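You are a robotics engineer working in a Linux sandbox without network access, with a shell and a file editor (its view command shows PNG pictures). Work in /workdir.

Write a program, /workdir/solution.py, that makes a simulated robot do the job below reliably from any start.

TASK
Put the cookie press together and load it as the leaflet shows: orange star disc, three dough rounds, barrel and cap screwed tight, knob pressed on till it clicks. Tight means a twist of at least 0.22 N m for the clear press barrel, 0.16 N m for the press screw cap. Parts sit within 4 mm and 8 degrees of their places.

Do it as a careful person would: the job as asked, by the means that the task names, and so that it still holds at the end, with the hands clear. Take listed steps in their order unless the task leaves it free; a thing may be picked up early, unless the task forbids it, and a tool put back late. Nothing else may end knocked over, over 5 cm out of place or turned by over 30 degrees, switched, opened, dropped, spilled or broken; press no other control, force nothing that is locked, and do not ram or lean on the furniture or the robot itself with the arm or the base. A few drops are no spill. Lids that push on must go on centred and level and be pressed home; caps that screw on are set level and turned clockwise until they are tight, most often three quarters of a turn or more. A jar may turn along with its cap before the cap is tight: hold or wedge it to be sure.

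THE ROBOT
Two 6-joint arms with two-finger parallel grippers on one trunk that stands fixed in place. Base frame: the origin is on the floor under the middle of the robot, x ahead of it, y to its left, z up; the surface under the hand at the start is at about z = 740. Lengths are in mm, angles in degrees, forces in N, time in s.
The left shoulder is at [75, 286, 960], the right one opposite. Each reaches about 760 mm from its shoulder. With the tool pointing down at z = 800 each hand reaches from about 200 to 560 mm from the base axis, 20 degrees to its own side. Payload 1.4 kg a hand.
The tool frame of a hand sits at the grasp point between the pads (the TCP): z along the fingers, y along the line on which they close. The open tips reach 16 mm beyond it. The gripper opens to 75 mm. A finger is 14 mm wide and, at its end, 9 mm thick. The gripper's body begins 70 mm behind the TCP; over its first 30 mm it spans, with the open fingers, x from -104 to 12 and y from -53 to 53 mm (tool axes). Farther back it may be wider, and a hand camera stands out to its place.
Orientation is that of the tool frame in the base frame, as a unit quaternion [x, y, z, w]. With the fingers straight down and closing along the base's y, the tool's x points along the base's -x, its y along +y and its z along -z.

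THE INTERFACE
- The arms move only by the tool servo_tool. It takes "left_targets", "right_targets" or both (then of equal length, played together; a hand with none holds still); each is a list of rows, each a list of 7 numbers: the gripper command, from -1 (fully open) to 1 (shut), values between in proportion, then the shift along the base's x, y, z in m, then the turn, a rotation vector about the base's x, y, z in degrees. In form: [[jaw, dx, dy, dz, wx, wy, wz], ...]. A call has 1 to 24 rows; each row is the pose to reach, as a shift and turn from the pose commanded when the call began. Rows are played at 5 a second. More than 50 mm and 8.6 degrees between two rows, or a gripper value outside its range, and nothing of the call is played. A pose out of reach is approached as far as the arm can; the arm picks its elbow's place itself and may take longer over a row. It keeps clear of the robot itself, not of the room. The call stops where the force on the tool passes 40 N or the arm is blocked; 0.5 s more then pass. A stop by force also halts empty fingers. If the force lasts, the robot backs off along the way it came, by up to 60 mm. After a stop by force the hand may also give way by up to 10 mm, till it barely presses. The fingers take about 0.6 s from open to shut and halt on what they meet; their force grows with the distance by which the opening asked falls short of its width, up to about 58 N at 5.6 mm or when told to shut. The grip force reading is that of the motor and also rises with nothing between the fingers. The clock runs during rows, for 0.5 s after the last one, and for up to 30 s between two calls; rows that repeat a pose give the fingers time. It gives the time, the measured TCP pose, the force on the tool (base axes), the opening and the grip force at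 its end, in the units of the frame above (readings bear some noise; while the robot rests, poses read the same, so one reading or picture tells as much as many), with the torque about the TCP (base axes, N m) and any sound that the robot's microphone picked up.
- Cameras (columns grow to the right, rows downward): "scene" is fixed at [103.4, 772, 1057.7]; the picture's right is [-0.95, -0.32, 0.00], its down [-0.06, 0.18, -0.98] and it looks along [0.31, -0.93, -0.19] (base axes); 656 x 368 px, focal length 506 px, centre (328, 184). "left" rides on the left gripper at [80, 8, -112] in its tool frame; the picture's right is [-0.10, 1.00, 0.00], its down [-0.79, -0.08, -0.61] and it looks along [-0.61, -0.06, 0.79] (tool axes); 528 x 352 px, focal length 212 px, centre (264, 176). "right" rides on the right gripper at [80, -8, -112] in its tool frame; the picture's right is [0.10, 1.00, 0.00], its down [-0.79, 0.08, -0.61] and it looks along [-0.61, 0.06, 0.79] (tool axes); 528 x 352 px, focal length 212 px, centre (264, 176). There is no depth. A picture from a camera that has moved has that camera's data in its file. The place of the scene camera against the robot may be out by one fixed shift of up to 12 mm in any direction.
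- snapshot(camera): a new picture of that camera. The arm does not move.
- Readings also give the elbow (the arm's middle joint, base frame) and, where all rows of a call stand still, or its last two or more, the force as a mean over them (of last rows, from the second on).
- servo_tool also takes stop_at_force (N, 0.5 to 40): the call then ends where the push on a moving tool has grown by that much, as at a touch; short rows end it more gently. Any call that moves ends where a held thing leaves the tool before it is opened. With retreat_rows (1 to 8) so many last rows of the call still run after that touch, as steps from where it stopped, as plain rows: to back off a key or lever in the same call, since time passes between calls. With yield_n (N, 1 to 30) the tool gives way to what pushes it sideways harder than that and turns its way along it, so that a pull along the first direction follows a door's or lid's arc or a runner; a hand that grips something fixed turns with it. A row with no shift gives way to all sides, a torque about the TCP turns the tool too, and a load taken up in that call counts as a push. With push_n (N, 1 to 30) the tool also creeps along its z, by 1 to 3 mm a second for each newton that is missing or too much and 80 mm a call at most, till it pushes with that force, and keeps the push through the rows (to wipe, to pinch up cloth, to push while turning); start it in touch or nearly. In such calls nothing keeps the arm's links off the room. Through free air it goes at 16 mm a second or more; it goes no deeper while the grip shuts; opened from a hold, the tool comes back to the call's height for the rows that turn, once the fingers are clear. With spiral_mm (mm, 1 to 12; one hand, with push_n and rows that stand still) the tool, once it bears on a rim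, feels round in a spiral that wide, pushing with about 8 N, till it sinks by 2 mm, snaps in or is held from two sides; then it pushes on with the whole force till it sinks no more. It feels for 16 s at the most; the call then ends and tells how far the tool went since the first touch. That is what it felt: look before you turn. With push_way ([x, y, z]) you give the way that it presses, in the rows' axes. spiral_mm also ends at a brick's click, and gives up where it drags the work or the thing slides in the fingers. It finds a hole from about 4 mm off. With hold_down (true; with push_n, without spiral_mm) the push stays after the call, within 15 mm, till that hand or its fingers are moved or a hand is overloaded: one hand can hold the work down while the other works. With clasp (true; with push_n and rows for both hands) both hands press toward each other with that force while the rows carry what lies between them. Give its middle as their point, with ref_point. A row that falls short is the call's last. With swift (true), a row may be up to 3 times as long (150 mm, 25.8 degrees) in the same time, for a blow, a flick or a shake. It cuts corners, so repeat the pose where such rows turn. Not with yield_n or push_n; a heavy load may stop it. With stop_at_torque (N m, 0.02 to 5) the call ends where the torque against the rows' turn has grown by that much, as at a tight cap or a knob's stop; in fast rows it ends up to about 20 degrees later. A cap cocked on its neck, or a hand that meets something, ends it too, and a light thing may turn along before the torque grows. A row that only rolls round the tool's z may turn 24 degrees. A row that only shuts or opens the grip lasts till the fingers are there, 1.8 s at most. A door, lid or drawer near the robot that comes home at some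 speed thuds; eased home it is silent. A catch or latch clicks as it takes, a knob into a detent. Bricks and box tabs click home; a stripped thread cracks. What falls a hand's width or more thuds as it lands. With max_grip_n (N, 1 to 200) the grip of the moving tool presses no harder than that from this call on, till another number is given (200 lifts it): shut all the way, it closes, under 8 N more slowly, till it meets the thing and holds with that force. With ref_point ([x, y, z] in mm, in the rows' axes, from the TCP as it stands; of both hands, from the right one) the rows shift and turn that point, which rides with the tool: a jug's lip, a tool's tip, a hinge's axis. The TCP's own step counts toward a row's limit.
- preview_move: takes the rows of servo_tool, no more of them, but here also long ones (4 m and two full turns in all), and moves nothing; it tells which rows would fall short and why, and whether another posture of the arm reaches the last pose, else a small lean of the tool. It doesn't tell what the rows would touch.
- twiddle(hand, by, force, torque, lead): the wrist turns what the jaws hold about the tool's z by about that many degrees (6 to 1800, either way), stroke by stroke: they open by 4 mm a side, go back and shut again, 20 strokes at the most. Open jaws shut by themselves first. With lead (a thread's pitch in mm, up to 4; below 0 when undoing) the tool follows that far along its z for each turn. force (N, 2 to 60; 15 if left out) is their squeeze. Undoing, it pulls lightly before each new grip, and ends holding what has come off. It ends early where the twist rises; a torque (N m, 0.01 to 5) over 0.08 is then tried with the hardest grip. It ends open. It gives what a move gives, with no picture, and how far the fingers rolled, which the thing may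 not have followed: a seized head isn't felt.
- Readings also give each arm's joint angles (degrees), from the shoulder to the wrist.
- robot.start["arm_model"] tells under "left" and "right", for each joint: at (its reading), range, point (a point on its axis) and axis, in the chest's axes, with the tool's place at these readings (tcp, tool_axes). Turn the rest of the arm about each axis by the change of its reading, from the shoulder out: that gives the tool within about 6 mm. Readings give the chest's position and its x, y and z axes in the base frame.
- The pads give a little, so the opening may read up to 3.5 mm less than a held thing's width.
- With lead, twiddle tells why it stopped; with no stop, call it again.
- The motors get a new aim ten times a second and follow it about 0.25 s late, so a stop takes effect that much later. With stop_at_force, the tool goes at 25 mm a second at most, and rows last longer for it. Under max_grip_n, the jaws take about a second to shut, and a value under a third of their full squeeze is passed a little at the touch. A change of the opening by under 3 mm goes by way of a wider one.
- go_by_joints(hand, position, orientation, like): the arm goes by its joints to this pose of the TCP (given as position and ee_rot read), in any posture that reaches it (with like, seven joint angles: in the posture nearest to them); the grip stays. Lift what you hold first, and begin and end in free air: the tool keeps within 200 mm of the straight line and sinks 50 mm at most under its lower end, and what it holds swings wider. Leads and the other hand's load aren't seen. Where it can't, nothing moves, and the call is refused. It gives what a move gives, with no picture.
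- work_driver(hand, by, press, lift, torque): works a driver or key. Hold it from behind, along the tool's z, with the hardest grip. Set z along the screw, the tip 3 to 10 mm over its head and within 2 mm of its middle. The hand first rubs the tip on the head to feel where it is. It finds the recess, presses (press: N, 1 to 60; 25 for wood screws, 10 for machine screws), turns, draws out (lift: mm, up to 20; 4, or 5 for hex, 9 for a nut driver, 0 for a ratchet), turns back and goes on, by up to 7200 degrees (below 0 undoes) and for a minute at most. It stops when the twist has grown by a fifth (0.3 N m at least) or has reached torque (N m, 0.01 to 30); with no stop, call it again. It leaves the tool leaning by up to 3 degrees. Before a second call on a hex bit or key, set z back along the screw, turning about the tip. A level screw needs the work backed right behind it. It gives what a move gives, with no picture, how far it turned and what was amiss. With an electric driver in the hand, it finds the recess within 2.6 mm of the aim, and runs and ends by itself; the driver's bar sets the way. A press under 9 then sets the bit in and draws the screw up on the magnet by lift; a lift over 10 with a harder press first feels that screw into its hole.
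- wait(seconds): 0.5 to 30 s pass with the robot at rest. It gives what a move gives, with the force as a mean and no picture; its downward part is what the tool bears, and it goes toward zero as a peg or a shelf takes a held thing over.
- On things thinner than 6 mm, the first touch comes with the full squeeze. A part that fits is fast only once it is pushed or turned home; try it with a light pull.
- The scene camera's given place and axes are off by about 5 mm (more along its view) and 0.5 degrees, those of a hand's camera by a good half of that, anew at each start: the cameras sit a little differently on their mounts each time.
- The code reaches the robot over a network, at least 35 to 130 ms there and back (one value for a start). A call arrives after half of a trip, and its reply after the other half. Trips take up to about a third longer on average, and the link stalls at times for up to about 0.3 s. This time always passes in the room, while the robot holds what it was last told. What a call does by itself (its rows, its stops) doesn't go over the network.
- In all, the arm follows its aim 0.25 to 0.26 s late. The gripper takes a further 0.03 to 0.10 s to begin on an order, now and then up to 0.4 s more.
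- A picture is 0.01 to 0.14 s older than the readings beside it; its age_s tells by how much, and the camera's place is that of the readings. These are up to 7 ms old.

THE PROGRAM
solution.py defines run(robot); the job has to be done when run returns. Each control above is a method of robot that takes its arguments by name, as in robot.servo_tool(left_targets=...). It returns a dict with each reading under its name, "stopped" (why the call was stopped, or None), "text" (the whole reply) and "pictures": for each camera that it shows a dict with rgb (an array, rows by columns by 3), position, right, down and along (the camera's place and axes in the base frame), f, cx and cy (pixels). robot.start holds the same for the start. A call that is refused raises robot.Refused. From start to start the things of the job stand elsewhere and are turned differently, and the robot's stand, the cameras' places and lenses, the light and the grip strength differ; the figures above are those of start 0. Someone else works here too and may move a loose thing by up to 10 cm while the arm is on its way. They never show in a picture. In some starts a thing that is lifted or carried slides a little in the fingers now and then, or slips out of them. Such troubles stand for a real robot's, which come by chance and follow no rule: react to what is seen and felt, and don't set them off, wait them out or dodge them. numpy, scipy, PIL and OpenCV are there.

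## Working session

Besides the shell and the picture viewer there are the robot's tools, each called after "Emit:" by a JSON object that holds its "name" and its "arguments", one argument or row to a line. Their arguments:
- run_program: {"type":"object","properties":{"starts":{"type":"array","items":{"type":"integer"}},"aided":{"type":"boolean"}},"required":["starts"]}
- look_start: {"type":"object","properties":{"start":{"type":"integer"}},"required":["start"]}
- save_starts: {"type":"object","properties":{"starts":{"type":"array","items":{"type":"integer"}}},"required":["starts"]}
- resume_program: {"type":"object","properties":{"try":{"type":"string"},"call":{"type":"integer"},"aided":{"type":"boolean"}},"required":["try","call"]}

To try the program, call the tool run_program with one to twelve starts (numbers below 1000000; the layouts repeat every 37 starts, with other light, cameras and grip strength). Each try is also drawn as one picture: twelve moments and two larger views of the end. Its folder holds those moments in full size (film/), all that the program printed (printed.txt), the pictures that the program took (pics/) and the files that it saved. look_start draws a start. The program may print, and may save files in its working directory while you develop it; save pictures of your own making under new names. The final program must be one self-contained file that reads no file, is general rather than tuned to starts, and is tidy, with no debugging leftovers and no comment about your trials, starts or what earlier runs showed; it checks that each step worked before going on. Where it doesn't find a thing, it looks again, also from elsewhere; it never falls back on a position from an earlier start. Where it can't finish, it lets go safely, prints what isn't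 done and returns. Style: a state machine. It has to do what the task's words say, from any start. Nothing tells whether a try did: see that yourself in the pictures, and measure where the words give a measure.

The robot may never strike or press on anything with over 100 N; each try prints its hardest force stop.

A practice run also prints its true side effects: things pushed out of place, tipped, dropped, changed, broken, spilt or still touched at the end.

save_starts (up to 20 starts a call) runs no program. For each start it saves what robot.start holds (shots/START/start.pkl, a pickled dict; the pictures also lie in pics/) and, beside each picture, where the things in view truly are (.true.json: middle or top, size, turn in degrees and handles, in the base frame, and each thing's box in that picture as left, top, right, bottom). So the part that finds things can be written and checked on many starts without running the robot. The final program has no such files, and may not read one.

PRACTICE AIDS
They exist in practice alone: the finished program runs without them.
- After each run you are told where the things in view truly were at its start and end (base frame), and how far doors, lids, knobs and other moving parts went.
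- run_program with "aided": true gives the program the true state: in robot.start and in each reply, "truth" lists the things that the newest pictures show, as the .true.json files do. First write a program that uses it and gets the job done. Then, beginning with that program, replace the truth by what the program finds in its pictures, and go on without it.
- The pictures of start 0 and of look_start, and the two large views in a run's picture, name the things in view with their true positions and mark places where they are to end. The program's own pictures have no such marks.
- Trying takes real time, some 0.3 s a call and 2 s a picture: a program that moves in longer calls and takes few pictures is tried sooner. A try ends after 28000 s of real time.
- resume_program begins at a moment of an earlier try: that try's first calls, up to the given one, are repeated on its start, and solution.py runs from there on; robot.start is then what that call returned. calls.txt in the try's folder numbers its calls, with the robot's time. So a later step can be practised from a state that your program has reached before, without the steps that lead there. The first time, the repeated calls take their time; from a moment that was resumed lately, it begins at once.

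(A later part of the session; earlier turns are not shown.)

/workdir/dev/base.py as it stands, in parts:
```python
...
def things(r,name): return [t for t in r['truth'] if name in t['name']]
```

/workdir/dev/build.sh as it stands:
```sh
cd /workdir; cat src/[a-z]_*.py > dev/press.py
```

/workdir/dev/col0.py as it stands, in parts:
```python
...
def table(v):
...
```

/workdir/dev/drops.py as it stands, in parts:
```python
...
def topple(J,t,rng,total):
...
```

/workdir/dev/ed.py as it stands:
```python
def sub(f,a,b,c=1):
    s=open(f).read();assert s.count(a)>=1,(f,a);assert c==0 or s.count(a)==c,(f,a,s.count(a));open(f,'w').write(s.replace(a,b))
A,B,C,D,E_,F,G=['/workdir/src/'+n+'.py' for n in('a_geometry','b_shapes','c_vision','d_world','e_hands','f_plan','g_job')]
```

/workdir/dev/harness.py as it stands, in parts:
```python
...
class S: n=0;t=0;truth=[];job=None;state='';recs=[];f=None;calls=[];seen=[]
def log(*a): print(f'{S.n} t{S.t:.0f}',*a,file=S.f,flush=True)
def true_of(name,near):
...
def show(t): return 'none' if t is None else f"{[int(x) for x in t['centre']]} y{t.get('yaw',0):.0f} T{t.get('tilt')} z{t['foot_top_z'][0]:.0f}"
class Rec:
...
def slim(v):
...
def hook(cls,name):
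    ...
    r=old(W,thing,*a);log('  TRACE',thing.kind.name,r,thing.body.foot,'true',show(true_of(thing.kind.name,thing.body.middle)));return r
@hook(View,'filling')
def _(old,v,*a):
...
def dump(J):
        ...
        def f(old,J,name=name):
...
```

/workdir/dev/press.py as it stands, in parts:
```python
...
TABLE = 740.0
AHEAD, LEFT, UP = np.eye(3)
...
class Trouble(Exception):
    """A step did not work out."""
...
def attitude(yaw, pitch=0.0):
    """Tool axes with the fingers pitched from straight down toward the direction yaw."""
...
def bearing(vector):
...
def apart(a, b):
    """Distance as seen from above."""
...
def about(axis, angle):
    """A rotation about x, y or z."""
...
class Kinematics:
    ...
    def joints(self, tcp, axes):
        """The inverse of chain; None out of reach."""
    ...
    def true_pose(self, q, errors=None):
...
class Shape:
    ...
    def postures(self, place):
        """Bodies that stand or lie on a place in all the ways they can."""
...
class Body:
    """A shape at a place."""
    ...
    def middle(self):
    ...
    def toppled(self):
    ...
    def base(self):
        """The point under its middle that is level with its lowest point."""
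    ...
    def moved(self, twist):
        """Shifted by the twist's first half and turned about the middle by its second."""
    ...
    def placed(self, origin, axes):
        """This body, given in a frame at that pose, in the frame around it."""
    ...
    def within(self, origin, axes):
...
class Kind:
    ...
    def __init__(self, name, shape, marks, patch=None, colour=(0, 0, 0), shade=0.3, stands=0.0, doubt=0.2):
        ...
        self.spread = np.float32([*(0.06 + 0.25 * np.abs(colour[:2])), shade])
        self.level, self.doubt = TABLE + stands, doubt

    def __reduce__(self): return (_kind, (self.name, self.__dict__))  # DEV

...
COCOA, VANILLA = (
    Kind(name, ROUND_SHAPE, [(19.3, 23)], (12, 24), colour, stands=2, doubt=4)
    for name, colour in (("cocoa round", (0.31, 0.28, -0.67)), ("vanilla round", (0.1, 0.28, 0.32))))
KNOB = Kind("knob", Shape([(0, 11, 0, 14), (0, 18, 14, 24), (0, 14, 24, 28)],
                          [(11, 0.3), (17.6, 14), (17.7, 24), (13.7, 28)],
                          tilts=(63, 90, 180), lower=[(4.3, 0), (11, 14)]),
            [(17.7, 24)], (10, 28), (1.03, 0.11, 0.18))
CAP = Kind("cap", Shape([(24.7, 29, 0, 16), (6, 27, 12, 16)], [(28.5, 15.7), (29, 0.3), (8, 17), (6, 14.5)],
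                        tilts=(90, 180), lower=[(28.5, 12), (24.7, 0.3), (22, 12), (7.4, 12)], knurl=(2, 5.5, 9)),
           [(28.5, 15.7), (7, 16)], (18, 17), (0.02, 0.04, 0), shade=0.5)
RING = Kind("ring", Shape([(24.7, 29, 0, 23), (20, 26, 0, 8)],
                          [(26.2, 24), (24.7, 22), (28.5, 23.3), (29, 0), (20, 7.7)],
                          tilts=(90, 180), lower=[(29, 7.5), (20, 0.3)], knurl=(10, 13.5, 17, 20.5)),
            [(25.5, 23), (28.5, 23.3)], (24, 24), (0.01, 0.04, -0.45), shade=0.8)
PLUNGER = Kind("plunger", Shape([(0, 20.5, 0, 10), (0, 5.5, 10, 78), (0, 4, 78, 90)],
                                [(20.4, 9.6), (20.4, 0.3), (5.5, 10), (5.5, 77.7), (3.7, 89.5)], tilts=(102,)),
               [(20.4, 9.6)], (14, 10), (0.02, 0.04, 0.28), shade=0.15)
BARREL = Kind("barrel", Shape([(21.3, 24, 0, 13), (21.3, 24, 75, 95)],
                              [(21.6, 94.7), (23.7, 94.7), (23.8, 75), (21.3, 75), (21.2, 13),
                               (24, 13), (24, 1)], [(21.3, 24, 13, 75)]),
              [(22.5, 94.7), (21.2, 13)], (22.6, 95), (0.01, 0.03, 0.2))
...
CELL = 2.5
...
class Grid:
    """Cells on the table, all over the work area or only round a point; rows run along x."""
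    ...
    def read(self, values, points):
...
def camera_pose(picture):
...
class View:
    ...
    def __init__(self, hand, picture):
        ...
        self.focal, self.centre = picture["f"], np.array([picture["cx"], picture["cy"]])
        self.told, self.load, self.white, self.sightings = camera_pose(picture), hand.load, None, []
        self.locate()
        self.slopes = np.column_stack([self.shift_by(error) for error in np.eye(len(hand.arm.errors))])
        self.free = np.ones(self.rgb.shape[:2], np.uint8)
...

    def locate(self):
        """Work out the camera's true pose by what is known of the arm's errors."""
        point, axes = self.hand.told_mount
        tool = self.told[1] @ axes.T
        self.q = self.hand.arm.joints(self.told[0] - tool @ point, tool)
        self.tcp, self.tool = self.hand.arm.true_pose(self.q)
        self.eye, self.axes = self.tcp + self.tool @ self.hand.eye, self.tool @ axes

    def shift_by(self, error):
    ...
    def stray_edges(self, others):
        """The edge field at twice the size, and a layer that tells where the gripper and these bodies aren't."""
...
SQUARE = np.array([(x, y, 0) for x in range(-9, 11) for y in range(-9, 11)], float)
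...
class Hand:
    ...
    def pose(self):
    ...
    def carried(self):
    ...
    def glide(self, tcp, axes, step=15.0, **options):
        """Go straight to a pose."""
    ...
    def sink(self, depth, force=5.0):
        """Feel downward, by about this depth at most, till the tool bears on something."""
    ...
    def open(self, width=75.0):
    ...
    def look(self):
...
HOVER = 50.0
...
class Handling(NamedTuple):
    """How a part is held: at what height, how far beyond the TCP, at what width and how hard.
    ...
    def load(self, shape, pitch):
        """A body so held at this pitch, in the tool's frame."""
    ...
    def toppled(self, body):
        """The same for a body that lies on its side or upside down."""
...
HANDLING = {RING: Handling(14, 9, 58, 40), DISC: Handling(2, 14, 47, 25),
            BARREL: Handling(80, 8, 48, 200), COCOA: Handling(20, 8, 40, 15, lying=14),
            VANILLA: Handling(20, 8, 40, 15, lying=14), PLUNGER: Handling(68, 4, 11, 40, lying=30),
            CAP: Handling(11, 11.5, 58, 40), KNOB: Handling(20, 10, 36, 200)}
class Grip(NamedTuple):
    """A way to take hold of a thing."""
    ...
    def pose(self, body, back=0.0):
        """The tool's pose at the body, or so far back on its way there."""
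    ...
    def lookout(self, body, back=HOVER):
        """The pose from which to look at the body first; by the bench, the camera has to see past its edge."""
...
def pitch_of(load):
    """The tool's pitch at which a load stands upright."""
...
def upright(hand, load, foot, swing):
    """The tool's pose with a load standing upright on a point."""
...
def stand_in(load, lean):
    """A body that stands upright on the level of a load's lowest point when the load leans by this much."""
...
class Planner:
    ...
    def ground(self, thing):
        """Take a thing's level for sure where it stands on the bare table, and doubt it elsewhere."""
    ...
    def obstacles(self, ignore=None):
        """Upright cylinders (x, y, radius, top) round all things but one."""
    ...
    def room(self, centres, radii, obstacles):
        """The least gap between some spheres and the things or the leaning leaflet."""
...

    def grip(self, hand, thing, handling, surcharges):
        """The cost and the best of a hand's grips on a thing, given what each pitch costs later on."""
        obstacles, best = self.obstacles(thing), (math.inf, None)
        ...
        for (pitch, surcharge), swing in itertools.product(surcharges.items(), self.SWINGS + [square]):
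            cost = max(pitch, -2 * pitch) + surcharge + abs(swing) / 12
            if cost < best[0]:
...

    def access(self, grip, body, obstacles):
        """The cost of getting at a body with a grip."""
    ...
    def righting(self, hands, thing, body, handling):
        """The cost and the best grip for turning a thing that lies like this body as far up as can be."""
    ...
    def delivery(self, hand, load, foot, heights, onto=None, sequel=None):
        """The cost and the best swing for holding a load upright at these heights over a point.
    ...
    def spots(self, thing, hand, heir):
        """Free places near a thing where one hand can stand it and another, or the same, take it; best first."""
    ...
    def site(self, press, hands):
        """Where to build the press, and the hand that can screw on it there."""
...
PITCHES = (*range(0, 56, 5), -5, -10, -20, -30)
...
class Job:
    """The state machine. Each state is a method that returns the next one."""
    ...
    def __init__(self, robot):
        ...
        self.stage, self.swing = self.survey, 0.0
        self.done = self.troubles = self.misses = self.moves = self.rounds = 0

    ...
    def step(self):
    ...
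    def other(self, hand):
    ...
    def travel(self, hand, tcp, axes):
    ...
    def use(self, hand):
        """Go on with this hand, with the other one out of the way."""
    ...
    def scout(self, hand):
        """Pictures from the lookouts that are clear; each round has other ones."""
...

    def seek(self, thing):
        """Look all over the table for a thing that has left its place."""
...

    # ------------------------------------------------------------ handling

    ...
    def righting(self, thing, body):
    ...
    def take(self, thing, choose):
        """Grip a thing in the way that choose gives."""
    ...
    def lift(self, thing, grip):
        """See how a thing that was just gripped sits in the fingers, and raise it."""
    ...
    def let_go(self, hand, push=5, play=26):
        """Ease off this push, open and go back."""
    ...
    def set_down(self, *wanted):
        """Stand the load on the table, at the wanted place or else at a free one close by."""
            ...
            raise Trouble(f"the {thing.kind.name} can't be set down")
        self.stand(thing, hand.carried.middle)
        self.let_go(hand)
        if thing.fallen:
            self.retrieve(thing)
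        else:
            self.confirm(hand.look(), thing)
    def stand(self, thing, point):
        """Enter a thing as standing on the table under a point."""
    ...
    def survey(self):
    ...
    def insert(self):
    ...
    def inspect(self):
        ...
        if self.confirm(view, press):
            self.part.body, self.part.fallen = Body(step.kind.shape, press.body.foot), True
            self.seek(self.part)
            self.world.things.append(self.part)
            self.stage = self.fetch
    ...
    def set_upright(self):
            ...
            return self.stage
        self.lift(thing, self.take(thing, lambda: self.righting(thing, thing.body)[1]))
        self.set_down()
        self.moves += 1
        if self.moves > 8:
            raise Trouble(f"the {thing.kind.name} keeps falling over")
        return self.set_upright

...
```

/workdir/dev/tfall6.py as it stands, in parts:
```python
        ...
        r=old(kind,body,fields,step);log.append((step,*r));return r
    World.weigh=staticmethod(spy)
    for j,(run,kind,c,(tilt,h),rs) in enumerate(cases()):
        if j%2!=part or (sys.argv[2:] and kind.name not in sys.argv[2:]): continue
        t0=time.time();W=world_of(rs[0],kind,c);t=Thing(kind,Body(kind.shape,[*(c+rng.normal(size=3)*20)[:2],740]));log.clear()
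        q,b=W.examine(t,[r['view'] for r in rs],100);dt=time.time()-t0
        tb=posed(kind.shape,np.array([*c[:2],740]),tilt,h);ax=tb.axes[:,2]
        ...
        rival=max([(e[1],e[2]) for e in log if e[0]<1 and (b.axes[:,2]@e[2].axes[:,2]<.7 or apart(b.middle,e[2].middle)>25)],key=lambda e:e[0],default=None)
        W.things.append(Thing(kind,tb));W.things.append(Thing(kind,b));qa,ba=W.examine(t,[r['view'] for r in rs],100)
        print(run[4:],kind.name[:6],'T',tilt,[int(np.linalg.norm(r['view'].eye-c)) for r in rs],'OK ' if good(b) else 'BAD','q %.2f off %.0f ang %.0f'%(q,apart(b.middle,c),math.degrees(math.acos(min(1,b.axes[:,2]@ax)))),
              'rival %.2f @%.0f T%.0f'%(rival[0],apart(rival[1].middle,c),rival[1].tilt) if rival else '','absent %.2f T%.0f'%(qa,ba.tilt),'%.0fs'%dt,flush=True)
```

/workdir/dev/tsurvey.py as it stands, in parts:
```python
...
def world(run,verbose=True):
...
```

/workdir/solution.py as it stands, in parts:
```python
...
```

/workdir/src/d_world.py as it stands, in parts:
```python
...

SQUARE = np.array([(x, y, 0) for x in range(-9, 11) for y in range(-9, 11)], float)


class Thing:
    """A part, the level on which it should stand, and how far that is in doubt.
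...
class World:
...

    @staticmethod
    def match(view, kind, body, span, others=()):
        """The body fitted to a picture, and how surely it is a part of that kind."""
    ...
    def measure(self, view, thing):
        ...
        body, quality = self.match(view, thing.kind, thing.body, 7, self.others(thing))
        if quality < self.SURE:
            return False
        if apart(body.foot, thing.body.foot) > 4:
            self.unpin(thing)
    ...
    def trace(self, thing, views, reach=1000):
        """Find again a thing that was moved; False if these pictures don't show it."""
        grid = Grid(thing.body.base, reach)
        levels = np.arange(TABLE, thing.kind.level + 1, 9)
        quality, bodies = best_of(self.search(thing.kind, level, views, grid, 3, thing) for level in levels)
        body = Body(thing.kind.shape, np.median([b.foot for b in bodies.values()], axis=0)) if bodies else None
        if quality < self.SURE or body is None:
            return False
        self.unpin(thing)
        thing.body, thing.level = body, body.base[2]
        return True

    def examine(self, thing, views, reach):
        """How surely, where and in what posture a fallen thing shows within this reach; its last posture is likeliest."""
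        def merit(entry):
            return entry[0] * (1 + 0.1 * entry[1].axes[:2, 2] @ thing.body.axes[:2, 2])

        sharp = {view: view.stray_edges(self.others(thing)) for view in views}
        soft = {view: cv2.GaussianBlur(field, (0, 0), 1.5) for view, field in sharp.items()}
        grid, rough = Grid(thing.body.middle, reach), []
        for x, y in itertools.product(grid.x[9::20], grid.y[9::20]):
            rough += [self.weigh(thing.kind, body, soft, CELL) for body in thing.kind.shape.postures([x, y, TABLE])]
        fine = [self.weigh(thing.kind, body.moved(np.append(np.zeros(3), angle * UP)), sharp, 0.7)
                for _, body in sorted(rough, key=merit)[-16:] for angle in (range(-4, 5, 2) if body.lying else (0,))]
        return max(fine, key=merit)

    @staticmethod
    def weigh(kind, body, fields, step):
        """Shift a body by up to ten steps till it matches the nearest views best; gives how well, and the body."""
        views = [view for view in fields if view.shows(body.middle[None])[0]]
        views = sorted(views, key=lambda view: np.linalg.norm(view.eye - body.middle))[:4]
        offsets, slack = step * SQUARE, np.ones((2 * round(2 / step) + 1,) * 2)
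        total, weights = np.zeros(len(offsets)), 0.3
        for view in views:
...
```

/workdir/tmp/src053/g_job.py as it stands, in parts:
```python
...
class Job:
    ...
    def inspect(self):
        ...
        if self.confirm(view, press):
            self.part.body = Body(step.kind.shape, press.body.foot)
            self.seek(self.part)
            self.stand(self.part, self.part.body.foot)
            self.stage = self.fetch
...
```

```bash
cd /workdir; python3 - <<'E'
import sys; sys.path.insert(0,'dev')
from ed import *
s=open(D).read();i=s.index('    def examine(');j=s.index('    @staticmethod\n    def weigh(')
s=s[:i]+'''    def examine(self, thing, views, reach):
        """Find a fallen thing, in whatever posture, within this reach; False if the pictures don't show it.

        A toppled part's edges are fainter, and it most likely still points the way it did.
        """
        def merit(entry):
            quality, body = entry
            return quality * (1 + 0.1 * (body.toppled + body.axes[:2, 2] @ thing.body.axes[:2, 2]))

        kind, grid = thing.kind, Grid(thing.body.middle, reach)
        sharp = {view: view.stray_edges(self.others(thing)) for view in views}
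        soft = {view: cv2.GaussianBlur(field, (0, 0), 1.5) for view, field in sharp.items()}
        rough = [self.weigh(kind, body, soft, CELL)
                 for place in itertools.product(grid.x[9::20], grid.y[9::20], kind.levels)
                 for body in kind.shape.postures(place)]
        quality, body = max((self.weigh(kind, body.moved(np.append(rise * UP, angle * UP)), sharp, 0.7)
                             for _, body in sorted(rough, key=merit)[-16:]
                             for rise in (0, 6) for angle in ((-3, 0, 3) if body.lying else (0,))), key=merit)
        return self.resettle(thing, quality, body)

'''+s[j:]
open(D,'w').write(s)
sub(D,'''        grid = Grid(thing.body.base, reach)
        levels = np.arange(TABLE, thing.kind.level + 1, 9)
        quality, bodies = best_of(self.search(thing.kind, level, views, grid, 3, thing) for level in levels)
        body = Body(thing.kind.shape, np.median([b.foot for b in bodies.values()], axis=0)) if bodies else None
        if quality < self.SURE or body is None:
            return False
        self.unpin(thing)
        thing.body, thing.level = body, body.base[2]
        return True
''','''        kind, grid = thing.kind, Grid(thing.body.foot, reach)
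        quality, bodies = best_of(self.search(kind, level, views, grid, 3, thing) for level in kind.levels)
        feet = [body.foot for body in bodies.values()]
        return bool(feet) and self.resettle(thing, quality, Body(kind.shape, np.median(feet, axis=0)))

    def resettle(self, thing, quality, body):
        """Take a thing to be this body, if that is sure enough."""
        if not self.is_sure(quality, body):
            return False
        self.unpin(thing)
        thing.body, thing.level = body, body.base[2]
        return True
''')
sub(D,'''        if quality < self.SURE:
            return False
        if apart(''','''        if not self.is_sure(quality, body):
            return False
        if apart(''')
sub(D,'''    @staticmethod
    def match(''','''    def is_sure(self, quality, body):
        return quality > self.SURE * (0.8 if body.toppled else 1)

    @staticmethod
    def match(''')
sub(D,'''SQUARE = np.array([(x, y, 0) for x in range(-9, 11) for y in range(-9, 11)], float)


''','')
sub(D,"        offsets, slack = step * SQUARE, np.ones((2 * round(2 / step) + 1,) * 2)\n","        offsets = step * np.mgrid[-9:11, -9:11, 0:1].reshape(3, -1).T\n        slack = np.ones((2 * round(2 / step) + 1,) * 2)\n")
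sub(B,"        self.level, self.doubt = TABLE + stands, doubt\n","        self.level, self.doubt = TABLE + stands, doubt\n        self.levels = np.arange(TABLE, self.level + 1, 9)\n")
sub(C,'''        self.told, self.load, self.white, self.sightings = camera_pose(picture), hand.load, None, []
        self.locate()
''','''        self.load, self.white, self.sightings = hand.load, None, []
        (eye, axes), (mount, mount_axes) = camera_pose(picture), hand.told_mount
        self.q = hand.arm.joints(eye - axes @ mount_axes.T @ mount, axes @ mount_axes.T)
        self.q = hand.q if self.q is None else self.q
        self.locate()
''')
sub(C,'''        point, axes = self.hand.told_mount
        tool = self.told[1] @ axes.T
        self.q = self.hand.arm.joints(self.told[0] - tool @ point, tool)
        self.tcp, self.tool = self.hand.arm.true_pose(self.q)
        self.eye, self.axes = self.tcp + self.tool @ self.hand.eye, self.tool @ axes
''','''        self.tcp, self.tool = self.hand.arm.true_pose(self.q)
        self.eye, self.axes = self.tcp + self.tool @ self.hand.eye, self.tool @ self.hand.told_mount[1]
''')
sub(F,'''    def grip(self, hand, thing, handling, surcharges):
        """The cost and the best of a hand's grips on a thing, given what each pitch costs later on."""''','''    def grip(self, hand, thing, handling, surcharges, wanted=0):
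        """The cost and the best of a hand's grips on a thing, given what each pitch costs and the wanted swing."""''')
sub(F,"cost = max(pitch, -2 * pitch) + surcharge + abs(swing) / 12","cost = max(pitch, -2 * pitch) + surcharge + abs(swing - wanted) / 12")
s=open(G).read();i=s.index('    def seek(');j=s.index('    # ------------------------------------------------------------ handling')
s=s[:i]+'''    def tour(self):
        """Pictures from all over the table."""
        self.rounds += 1
        for hand in (self.hand, self.other(self.hand)):
            yield from self.scout(hand)

    def seek(self, thing):
        """Look for a thing that has left its place; if it stands nowhere, it may have fallen over."""
        views = []
        for view in self.tour():
            views.append(view)
            if len(views) > 1 and self.world.trace(thing, views[-3:]):
                return
        thing.fallen = True
        raise Trouble(f"the {thing.kind.name} stands nowhere to be seen")

    def visit(self, thing, swing=0):
        """A picture of a thing from close above, or from as close as there is room."""
        height = thing.body.shape.height
        for back in (85, 135, 185) if thing.fallen else (0,):
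            above = Handling(height / 2 if thing.fallen else height + 20, back, 75, 0)
            _, grip = cheapest([self.planner.grip(
                hand, thing, above, dict.fromkeys(PITCHES, 4 * (hand is not self.hand)), swing) for hand in self.hands])
            if grip:
                self.use(grip.hand).open()
                self.travel(grip.hand, *grip.lookout(thing.body, HOVER / 2))
                break
        return self.hand.look()

    def confirm(self, view, thing):
        """Whether a thing is still at its place; if not, find out where it went."""
        if view.load is None:
            self.world.learn(view)
        before = thing.body
        if self.world.measure(view, thing):
            return apart(before.foot, thing.body.foot) < 5
        if thing.fallen:
            self.retrieve(thing)
        elif not self.world.trace(thing, [view], 140):
            if view.load is not None:
                raise Trouble(f"the {thing.kind.name} has left its place")
            self.seek(thing)
        self.planner.ground(thing)
        return False

    def retrieve(self, thing):
        """Find a thing that has fallen, and see from several sides how it lies."""
        thing.fallen, views = True, []
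        for _ in range(4):
            before = thing.body
            views += [self.visit(thing, swing) for swing in (-60, 0, 60)]
            if not self.world.examine(thing, views, 100):
                views += self.tour()
                if not self.world.examine(thing, views, 1000):
                    break
            elif apart(before.middle, thing.body.middle) < 40:
                self.planner.ground(thing)
                thing.fallen = thing.body.toppled
                return
        raise Trouble(f"the {thing.kind.name} is nowhere to be seen")

'''+s[j:]
open(G,'w').write(s)
sub(G,'''        self.stand(thing, hand.carried.middle)
        self.let_go(hand)
''','''        self.stand(thing, hand.carried.middle)
        if hand.carried.tilt > 50:
            thing.body = hand.carried
        self.let_go(hand)
''')
sub(G,'''            self.part.body, self.part.fallen = Body(step.kind.shape, press.body.foot), True
            self.seek(self.part)
''','''            self.part.body = Body(step.kind.shape, press.body.foot)
            self.retrieve(self.part)
''')
sub(G,'''        self.lift(thing, self.take(thing, lambda: self.righting(thing, thing.body)[1]))
        self.set_down()
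        self.moves += 1
        if self.moves > 8:
            raise Trouble(f"the {thing.kind.name} keeps falling over")
        return self.set_upright''','''        self.flips += 1
        if self.flips > 12:
            raise Trouble(f"the {thing.kind.name} keeps falling over")
        self.lift(thing, self.take(thing, lambda: self.righting(thing, thing.body)[1]))
        self.set_down()
        return self.set_upright''')
sub(G,"self.done = self.troubles = self.misses = self.moves = self.rounds = 0","self.done = self.troubles = self.misses = self.moves = self.flips = self.rounds = 0")
E
sh dev/build.sh; cd dev; python3 - <<'E'
s=open('tfall6.py').read()
s=s.replace("q,b=W.examine(t,[r['view'] for r in rs],100);","b0=t.body;W.examine(t,[r['view'] for r in rs],100);q,b=last[0];t.body=b0;")
s=s.replace("qa,ba=W.examine(t,[r['view'] for r in rs],100)","W.examine(t,[r['view'] for r in rs],100);qa,ba=last[0]")
s=s.replace("    World.weigh=staticmethod(spy)\n","    World.weigh=staticmethod(spy);last=[0];World.resettle=lambda W,t,q,b:last.__setitem__(0,(q,b))\n")
s=s.replace("'q %.2f off","'z%.0f'%(b.base[2]-740),'q %.2f off")
open('tfall6.py','w').write(s)
E
export OMP_NUM_THREADS=1 OPENBLAS_NUM_THREADS=1; (python3 tfall6.py 0 > ../tmp/a0.txt & python3 tfall6.py 1 > ../tmp/a1.txt; wait); cat ../tmp/a0.txt ../tmp/a1.txt | sort -k2,2 -k4,4n
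```

```text
start0 barrel T 90 [196, 288, 328] OK  z0 q 0.28 off 3 ang 1 rival 0.21 @3 T90 absent 0.13 T90 13s
start30 barrel T 90 [206, 214, 262] OK  z0 q 0.29 off 2 ang 2 rival 0.23 @5 T90 absent 0.17 T90 11s
start32 barrel T 90 [197, 289, 302] OK  z0 q 0.37 off 6 ang 0 rival 0.31 @14 T90 absent 0.10 T90 12s
start5 barrel T 90 [195, 266, 295] OK  z0 q 0.29 off 2 ang 3 rival 0.25 @9 T90 absent 0.11 T90 13s
start5 barrel T 90 [239, 269, 290] OK  z0 q 0.33 off 1 ang 0 rival 0.26 @9 T90 absent 0.15 T90 9s
start6 barrel T 90 [191, 371, 391] OK  z0 q 0.36 off 6 ang 1 rival 0.25 @12 T90 absent 0.13 T90 14s
start0 cap T 0 [211] OK  z0 q 0.34 off 2 ang 0 rival 0.20 @3 T180 absent 0.13 T90 3s
start0 cap T 0 [397, 400, 416] OK  z0 q 0.42 off 0 ang 0 rival 0.22 @1 T180 absent 0.12 T90 9s
start32 cap T 0 [332, 345, 372] OK  z0 q 0.44 off 8 ang 0 rival 0.24 @11 T180 absent 0.15 T180 10s
start5 cap T 0 [216] OK  z0 q 0.34 off 3 ang 0 rival 0.16 @2 T180 absent 0.11 T90 3s
start5 cap T 0 [292, 310, 351] OK  z0 q 0.51 off 2 ang 0 rival 0.22 @3 T180 absent 0.11 T90 10s
start6 cap T 0 [275, 315, 328] OK  z0 q 0.49 off 7 ang 0 rival 0.23 @7 T180 absent 0.11 T90 8s
start0 cap T 90 [187, 210, 371] OK  z0 q 0.24 off 2 ang 1 rival 0.21 @3 T90 absent 0.14 T90 9s
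start1 cap T 90 [162, 237, 296] OK  z0 q 0.26 off 6 ang 1 rival 0.16 @5 T90 absent 0.10 T90 9s
start1 cap T 90 [166, 186, 272] OK  z0 q 0.31 off 7 ang 2 rival 0.19 @11 T90 absent 0.11 T90 9s
start5 cap T 90 [175, 189] OK  z0 q 0.26 off 3 ang 1 rival 0.14 @2 T90 absent 0.11 T180 7s
start5 cap T 90 [200, 208, 281] OK  z0 q 0.23 off 1 ang 3 rival 0.19 @4 T90 absent 0.12 T90 7s
start6 cap T 90 [176, 340] OK  z0 q 0.19 off 4 ang 3 rival 0.14 @3 T90 absent 0.15 T90 5s
start0 cap T 180 [211] OK  z0 q 0.28 off 3 ang 0 rival 0.24 @7 T0 absent 0.13 T90 3s
start1 cap T 180 [235] OK  z0 q 0.28 off 7 ang 0 rival 0.24 @6 T0 absent 0.10 T90 3s
start0 cocoa  T 0 [188, 195, 202] OK  z0 q 0.56 off 3 ang 0 rival 0.18 @3 T90 absent 0.13 T0 3s
start30 cocoa  T 0 [201, 202, 303] OK  z0 q 0.51 off 4 ang 0 rival 0.19 @5 T90 absent 0.15 T90 5s
start32 cocoa  T 0 [196, 209, 340] OK  z0 q 0.53 off 8 ang 0 rival 0.17 @2 T90 absent 0.10 T0 3s
start5 cocoa  T 0 [212, 291, 317] OK  z0 q 0.60 off 2 ang 0 rival 0.20 @3 T90 absent 0.18 T90 3s
start6 cocoa  T 0 [191, 286, 370] OK  z0 q 0.55 off 6 ang 0 rival 0.21 @3 T90 absent 0.12 T90 4s
start5 cocoa  T 90 [200, 371, 400] OK  z0 q 0.42 off 2 ang 3 rival 0.41 @1 T90 absent 0.16 T0 5s
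start5 cocoa  T 90 [203, 348, 422] OK  z0 q 0.47 off 3 ang 1 rival 0.47 @3 T90 absent 0.13 T90 4s
start32 knob T 0 [278, 381, 393] OK  z0 q 0.48 off 5 ang 0 rival 0.29 @7 T63 absent 0.08 T63 10s
start5 knob T 0 [363, 398, 404] OK  z0 q 0.48 off 2 ang 0 rival 0.34 @3 T63 absent 0.10 T63 10s
start6 knob T 0 [376, 393, 406] OK  z0 q 0.49 off 7 ang 0 rival 0.33 @12 T63 absent 0.09 T63 13s
start0 knob T 180 [199, 224, 236] OK  z0 q 0.42 off 3 ang 0 rival 0.27 @6 T0 absent 0.13 T63 12s
start30 knob T 180 [189, 255, 417] OK  z0 q 0.35 off 3 ang 0 rival 0.24 @5 T63 absent 0.10 T90 12s
start0 plunge T 0 [316, 323, 392] OK  z6 q 0.39 off 3 ang 0 rival 0.12 @36 T102 absent 0.10 T102 7s
start5 plunge T 0 [367, 389, 393] OK  z0 q 0.39 off 2 ang 0 rival 0.12 @32 T102 absent 0.10 T102 7s
start30 plunge T 102 [187, 282, 375] OK  z0 q 0.25 off 6 ang 1 rival 0.11 @93 T102 absent 0.11 T102 7s
start32 plunge T 102 [187, 219, 337] OK  z0 q 0.22 off 7 ang 3 rival 0.15 @49 T102 absent 0.14 T102 7s
start6 plunge T 102 [202, 343, 346] OK  z0 q 0.26 off 6 ang 3 rival 0.16 @98 T102 absent 0.16 T102 7s
start0 ring T 0 [283, 337, 362] OK  z0 q 0.43 off 1 ang 0 rival 0.29 @3 T180 absent 0.14 T180 10s
start32 ring T 0 [281, 323, 331] OK  z0 q 0.44 off 5 ang 0 rival 0.27 @6 T180 absent 0.15 T90 11s
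start5 ring T 0 [212] OK  z0 q 0.29 off 3 ang 0 rival 0.20 @1 T180 absent 0.09 T90 4s
start5 ring T 0 [304, 353, 359] OK  z0 q 0.41 off 2 ang 0 rival 0.27 @5 T180 absent 0.12 T180 11s
start6 ring T 0 [290, 350, 352] OK  z0 q 0.41 off 6 ang 0 rival 0.27 @7 T180 absent 0.12 T90 11s
start0 ring T 90 [186, 334, 417] OK  z0 q 0.29 off 3 ang 3 rival 0.23 @3 T90 absent 0.14 T0 11s
start0 ring T 180 [211] OK  z0 q 0.30 off 1 ang 0 rival 0.17 @95 T90 absent 0.17 T90 4s
start0 ring T 180 [213] OK  z0 q 0.29 off 1 ang 0 rival 0.18 @6 T0 absent 0.14 T90 4s
start0 ring T 180 [214] OK  z0 q 0.30 off 1 ang 0 rival 0.18 @5 T0 absent 0.15 T90 3s
start0 vanill T 0 [200, 200, 406] OK  z0 q 0.56 off 3 ang 0 rival 0.20 @9 T90 absent 0.14 T0 4s
start30 vanill T 0 [194, 274, 323] OK  z0 q 0.54 off 4 ang 0 rival 0.24 @2 T90 absent 0.13 T90 4s
start32 vanill T 0 [197, 263, 351] OK  z0 q 0.57 off 7 ang 0 rival 0.21 @11 T90 absent 0.16 T90 4s
start5 vanill T 0 [200, 281, 334] OK  z0 q 0.48 off 2 ang 0 rival 0.19 @4 T90 absent 0.20 T90 4s
```

```bash
cd /workdir; cat > dev/falls.py <<'E'
"""dev: topple parts on purpose, then have the program find and right them"""
from harness import *
from drops import topple
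def quarter(J,t,goal):
    Pl=J.planner;H=HANDLING[t.kind];b=t.body
    H=H.toppled(b) if b.toppled else H._replace(beyond=8,height=max(12,H.lying or H.height))
    def choose():
        b=t.body;best=(math.inf,None);ob=Pl.obstacles(t)
        for h,a,p in itertools.product(J.hands,(0,180) if b.toppled else range(0,360,15),range(-35,51,5)):
            g=Grip(h,attitude(bearing(b.axes[:,2])+a,p),H)
            if -43<pitch_of(stand_in(b.within(*g.pose(b)),goal))<58: best=cheapest([best,(Pl.access(g,b,ob),g)])
        return best[1]
    if choose() is None: log('NO GRIP',t.kind.name);return False
    J.lift(t,J.take(t,choose));h=J.hand;px=stand_in(h.load,goal)
    for place in Pl.spots(t,h,J.main):
        def sequel(pose):
            b=h.load.placed(*pose);b=Body(b.shape,b.foot+b.axes[:,2]*b.shape.height,b.axes@about(0,180))
            c=J.righting(t,b)[0]
            return c if c<90 else math.inf
        c,sw=Pl.delivery(h,px,place,(0,35),sequel=sequel if 180 in t.kind.shape.tilts and goal<150 else lambda p:S.rng.uniform(0,25))
        if sw is not None: break
    else: J.set_down();return False
    J.travel(h,*upright(h,px,place+35*UP,sw));h.glide(*upright(h,px,place+12*UP,sw),6);h.sink(12)
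    t.body=min(t.kind.shape.postures(np.append(h.carried.middle[:2],740)),key=lambda b:-b.axes[:,2]@h.carried.axes[:,2]);t.fallen=True
    J.world.things.append(t);J.let_go(h);return True
def collect(robot):
    S.f=open('log.txt','w');S.until=99;rb=Rec(robot);J=S.job=Job(rb)
    S.rng=rng=np.random.default_rng(int(abs(robot.start['left_position'][0])*100))
    try:
        J.survey();J.main=J.planner.site(J.press,J.hands)[1];J.stage=None
        for kind in [(BARREL,PLUNGER)[rng.integers(2)],(KNOB,KNOB,VANILLA)[rng.integers(3)],(CAP,CAP,RING)[rng.integers(3)]]:
            t=min((t for t in J.world.things if t.kind is kind),key=lambda t:abs(t.body.foot[0]-430));S.state='drop';J.moves=J.troubles=J.flips=0
            try:
                if kind in(CAP,RING,VANILLA):
                    if not quarter(J,t,90): continue
                    if kind is not VANILLA and rng.random()<.7: quarter(J,t,180)
                    t.body=Body(kind.shape,np.append(t.body.middle[:2]+rng.normal(size=2)*25,740))
                elif not topple(J,t,rng,{BARREL:70,PLUNGER:90,KNOB:rng.choice([45,70,130])}[kind]): continue
            except Trouble as e: log('TROUBLE (setup)',e)
            J.run(J.recover);log('RESULT',kind.name,show(true_of(kind.name,t.body.middle)),t.fallen)
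            if t.fallen: break
        dump(J);log('END')
    except Exception: traceback.print_exc(file=S.f);S.f.flush();print(traceback.format_exc()[-600:])
    finally:
        for r,v,_ in S.seen:
            w=slim(v);w.rgb=cv2.imencode('.png',w.rgb)[1];w.free=cv2.imencode('.png',w.free)[1];S.recs.append(dict(r,view=w))
        pickle.dump((S.recs,S.calls),open('recs.pkl','wb'))
Job.TRIES=3
E
python3 - <<'E'
s=open('/workdir/dev/harness.py').read()
s=s.replace("@hook(View,'filling')","""@hook(World,'resettle')
def _(old,W,thing,q,b):
    if thing.fallen:
        t=true_of(thing.kind.name,b.middle);log('  EXAMINE',thing.kind.name,'q%.2f'%q,b.middle,'T%.0f h%.0f'%(b.tilt,bearing(b.axes[:,2])),'true',show(t),'cpu %.0f'%time.process_time())
        S.seen[-1][0].update(things=[(x.kind,x.body) for x in W.things if x is not thing],kind=thing.kind,prior=thing.body,found=b)
    return old(W,thing,q,b)
@hook(View,'filling')""")
open('/workdir/dev/harness.py','w').write(s)
E
printf "import sys; sys.path.insert(0,'/workdir/dev')\nfrom falls import collect\ndef run(robot): collect(robot)\n" > solution.py; cd dev; python3 -c "import falls"
```

```text
(no output)
```

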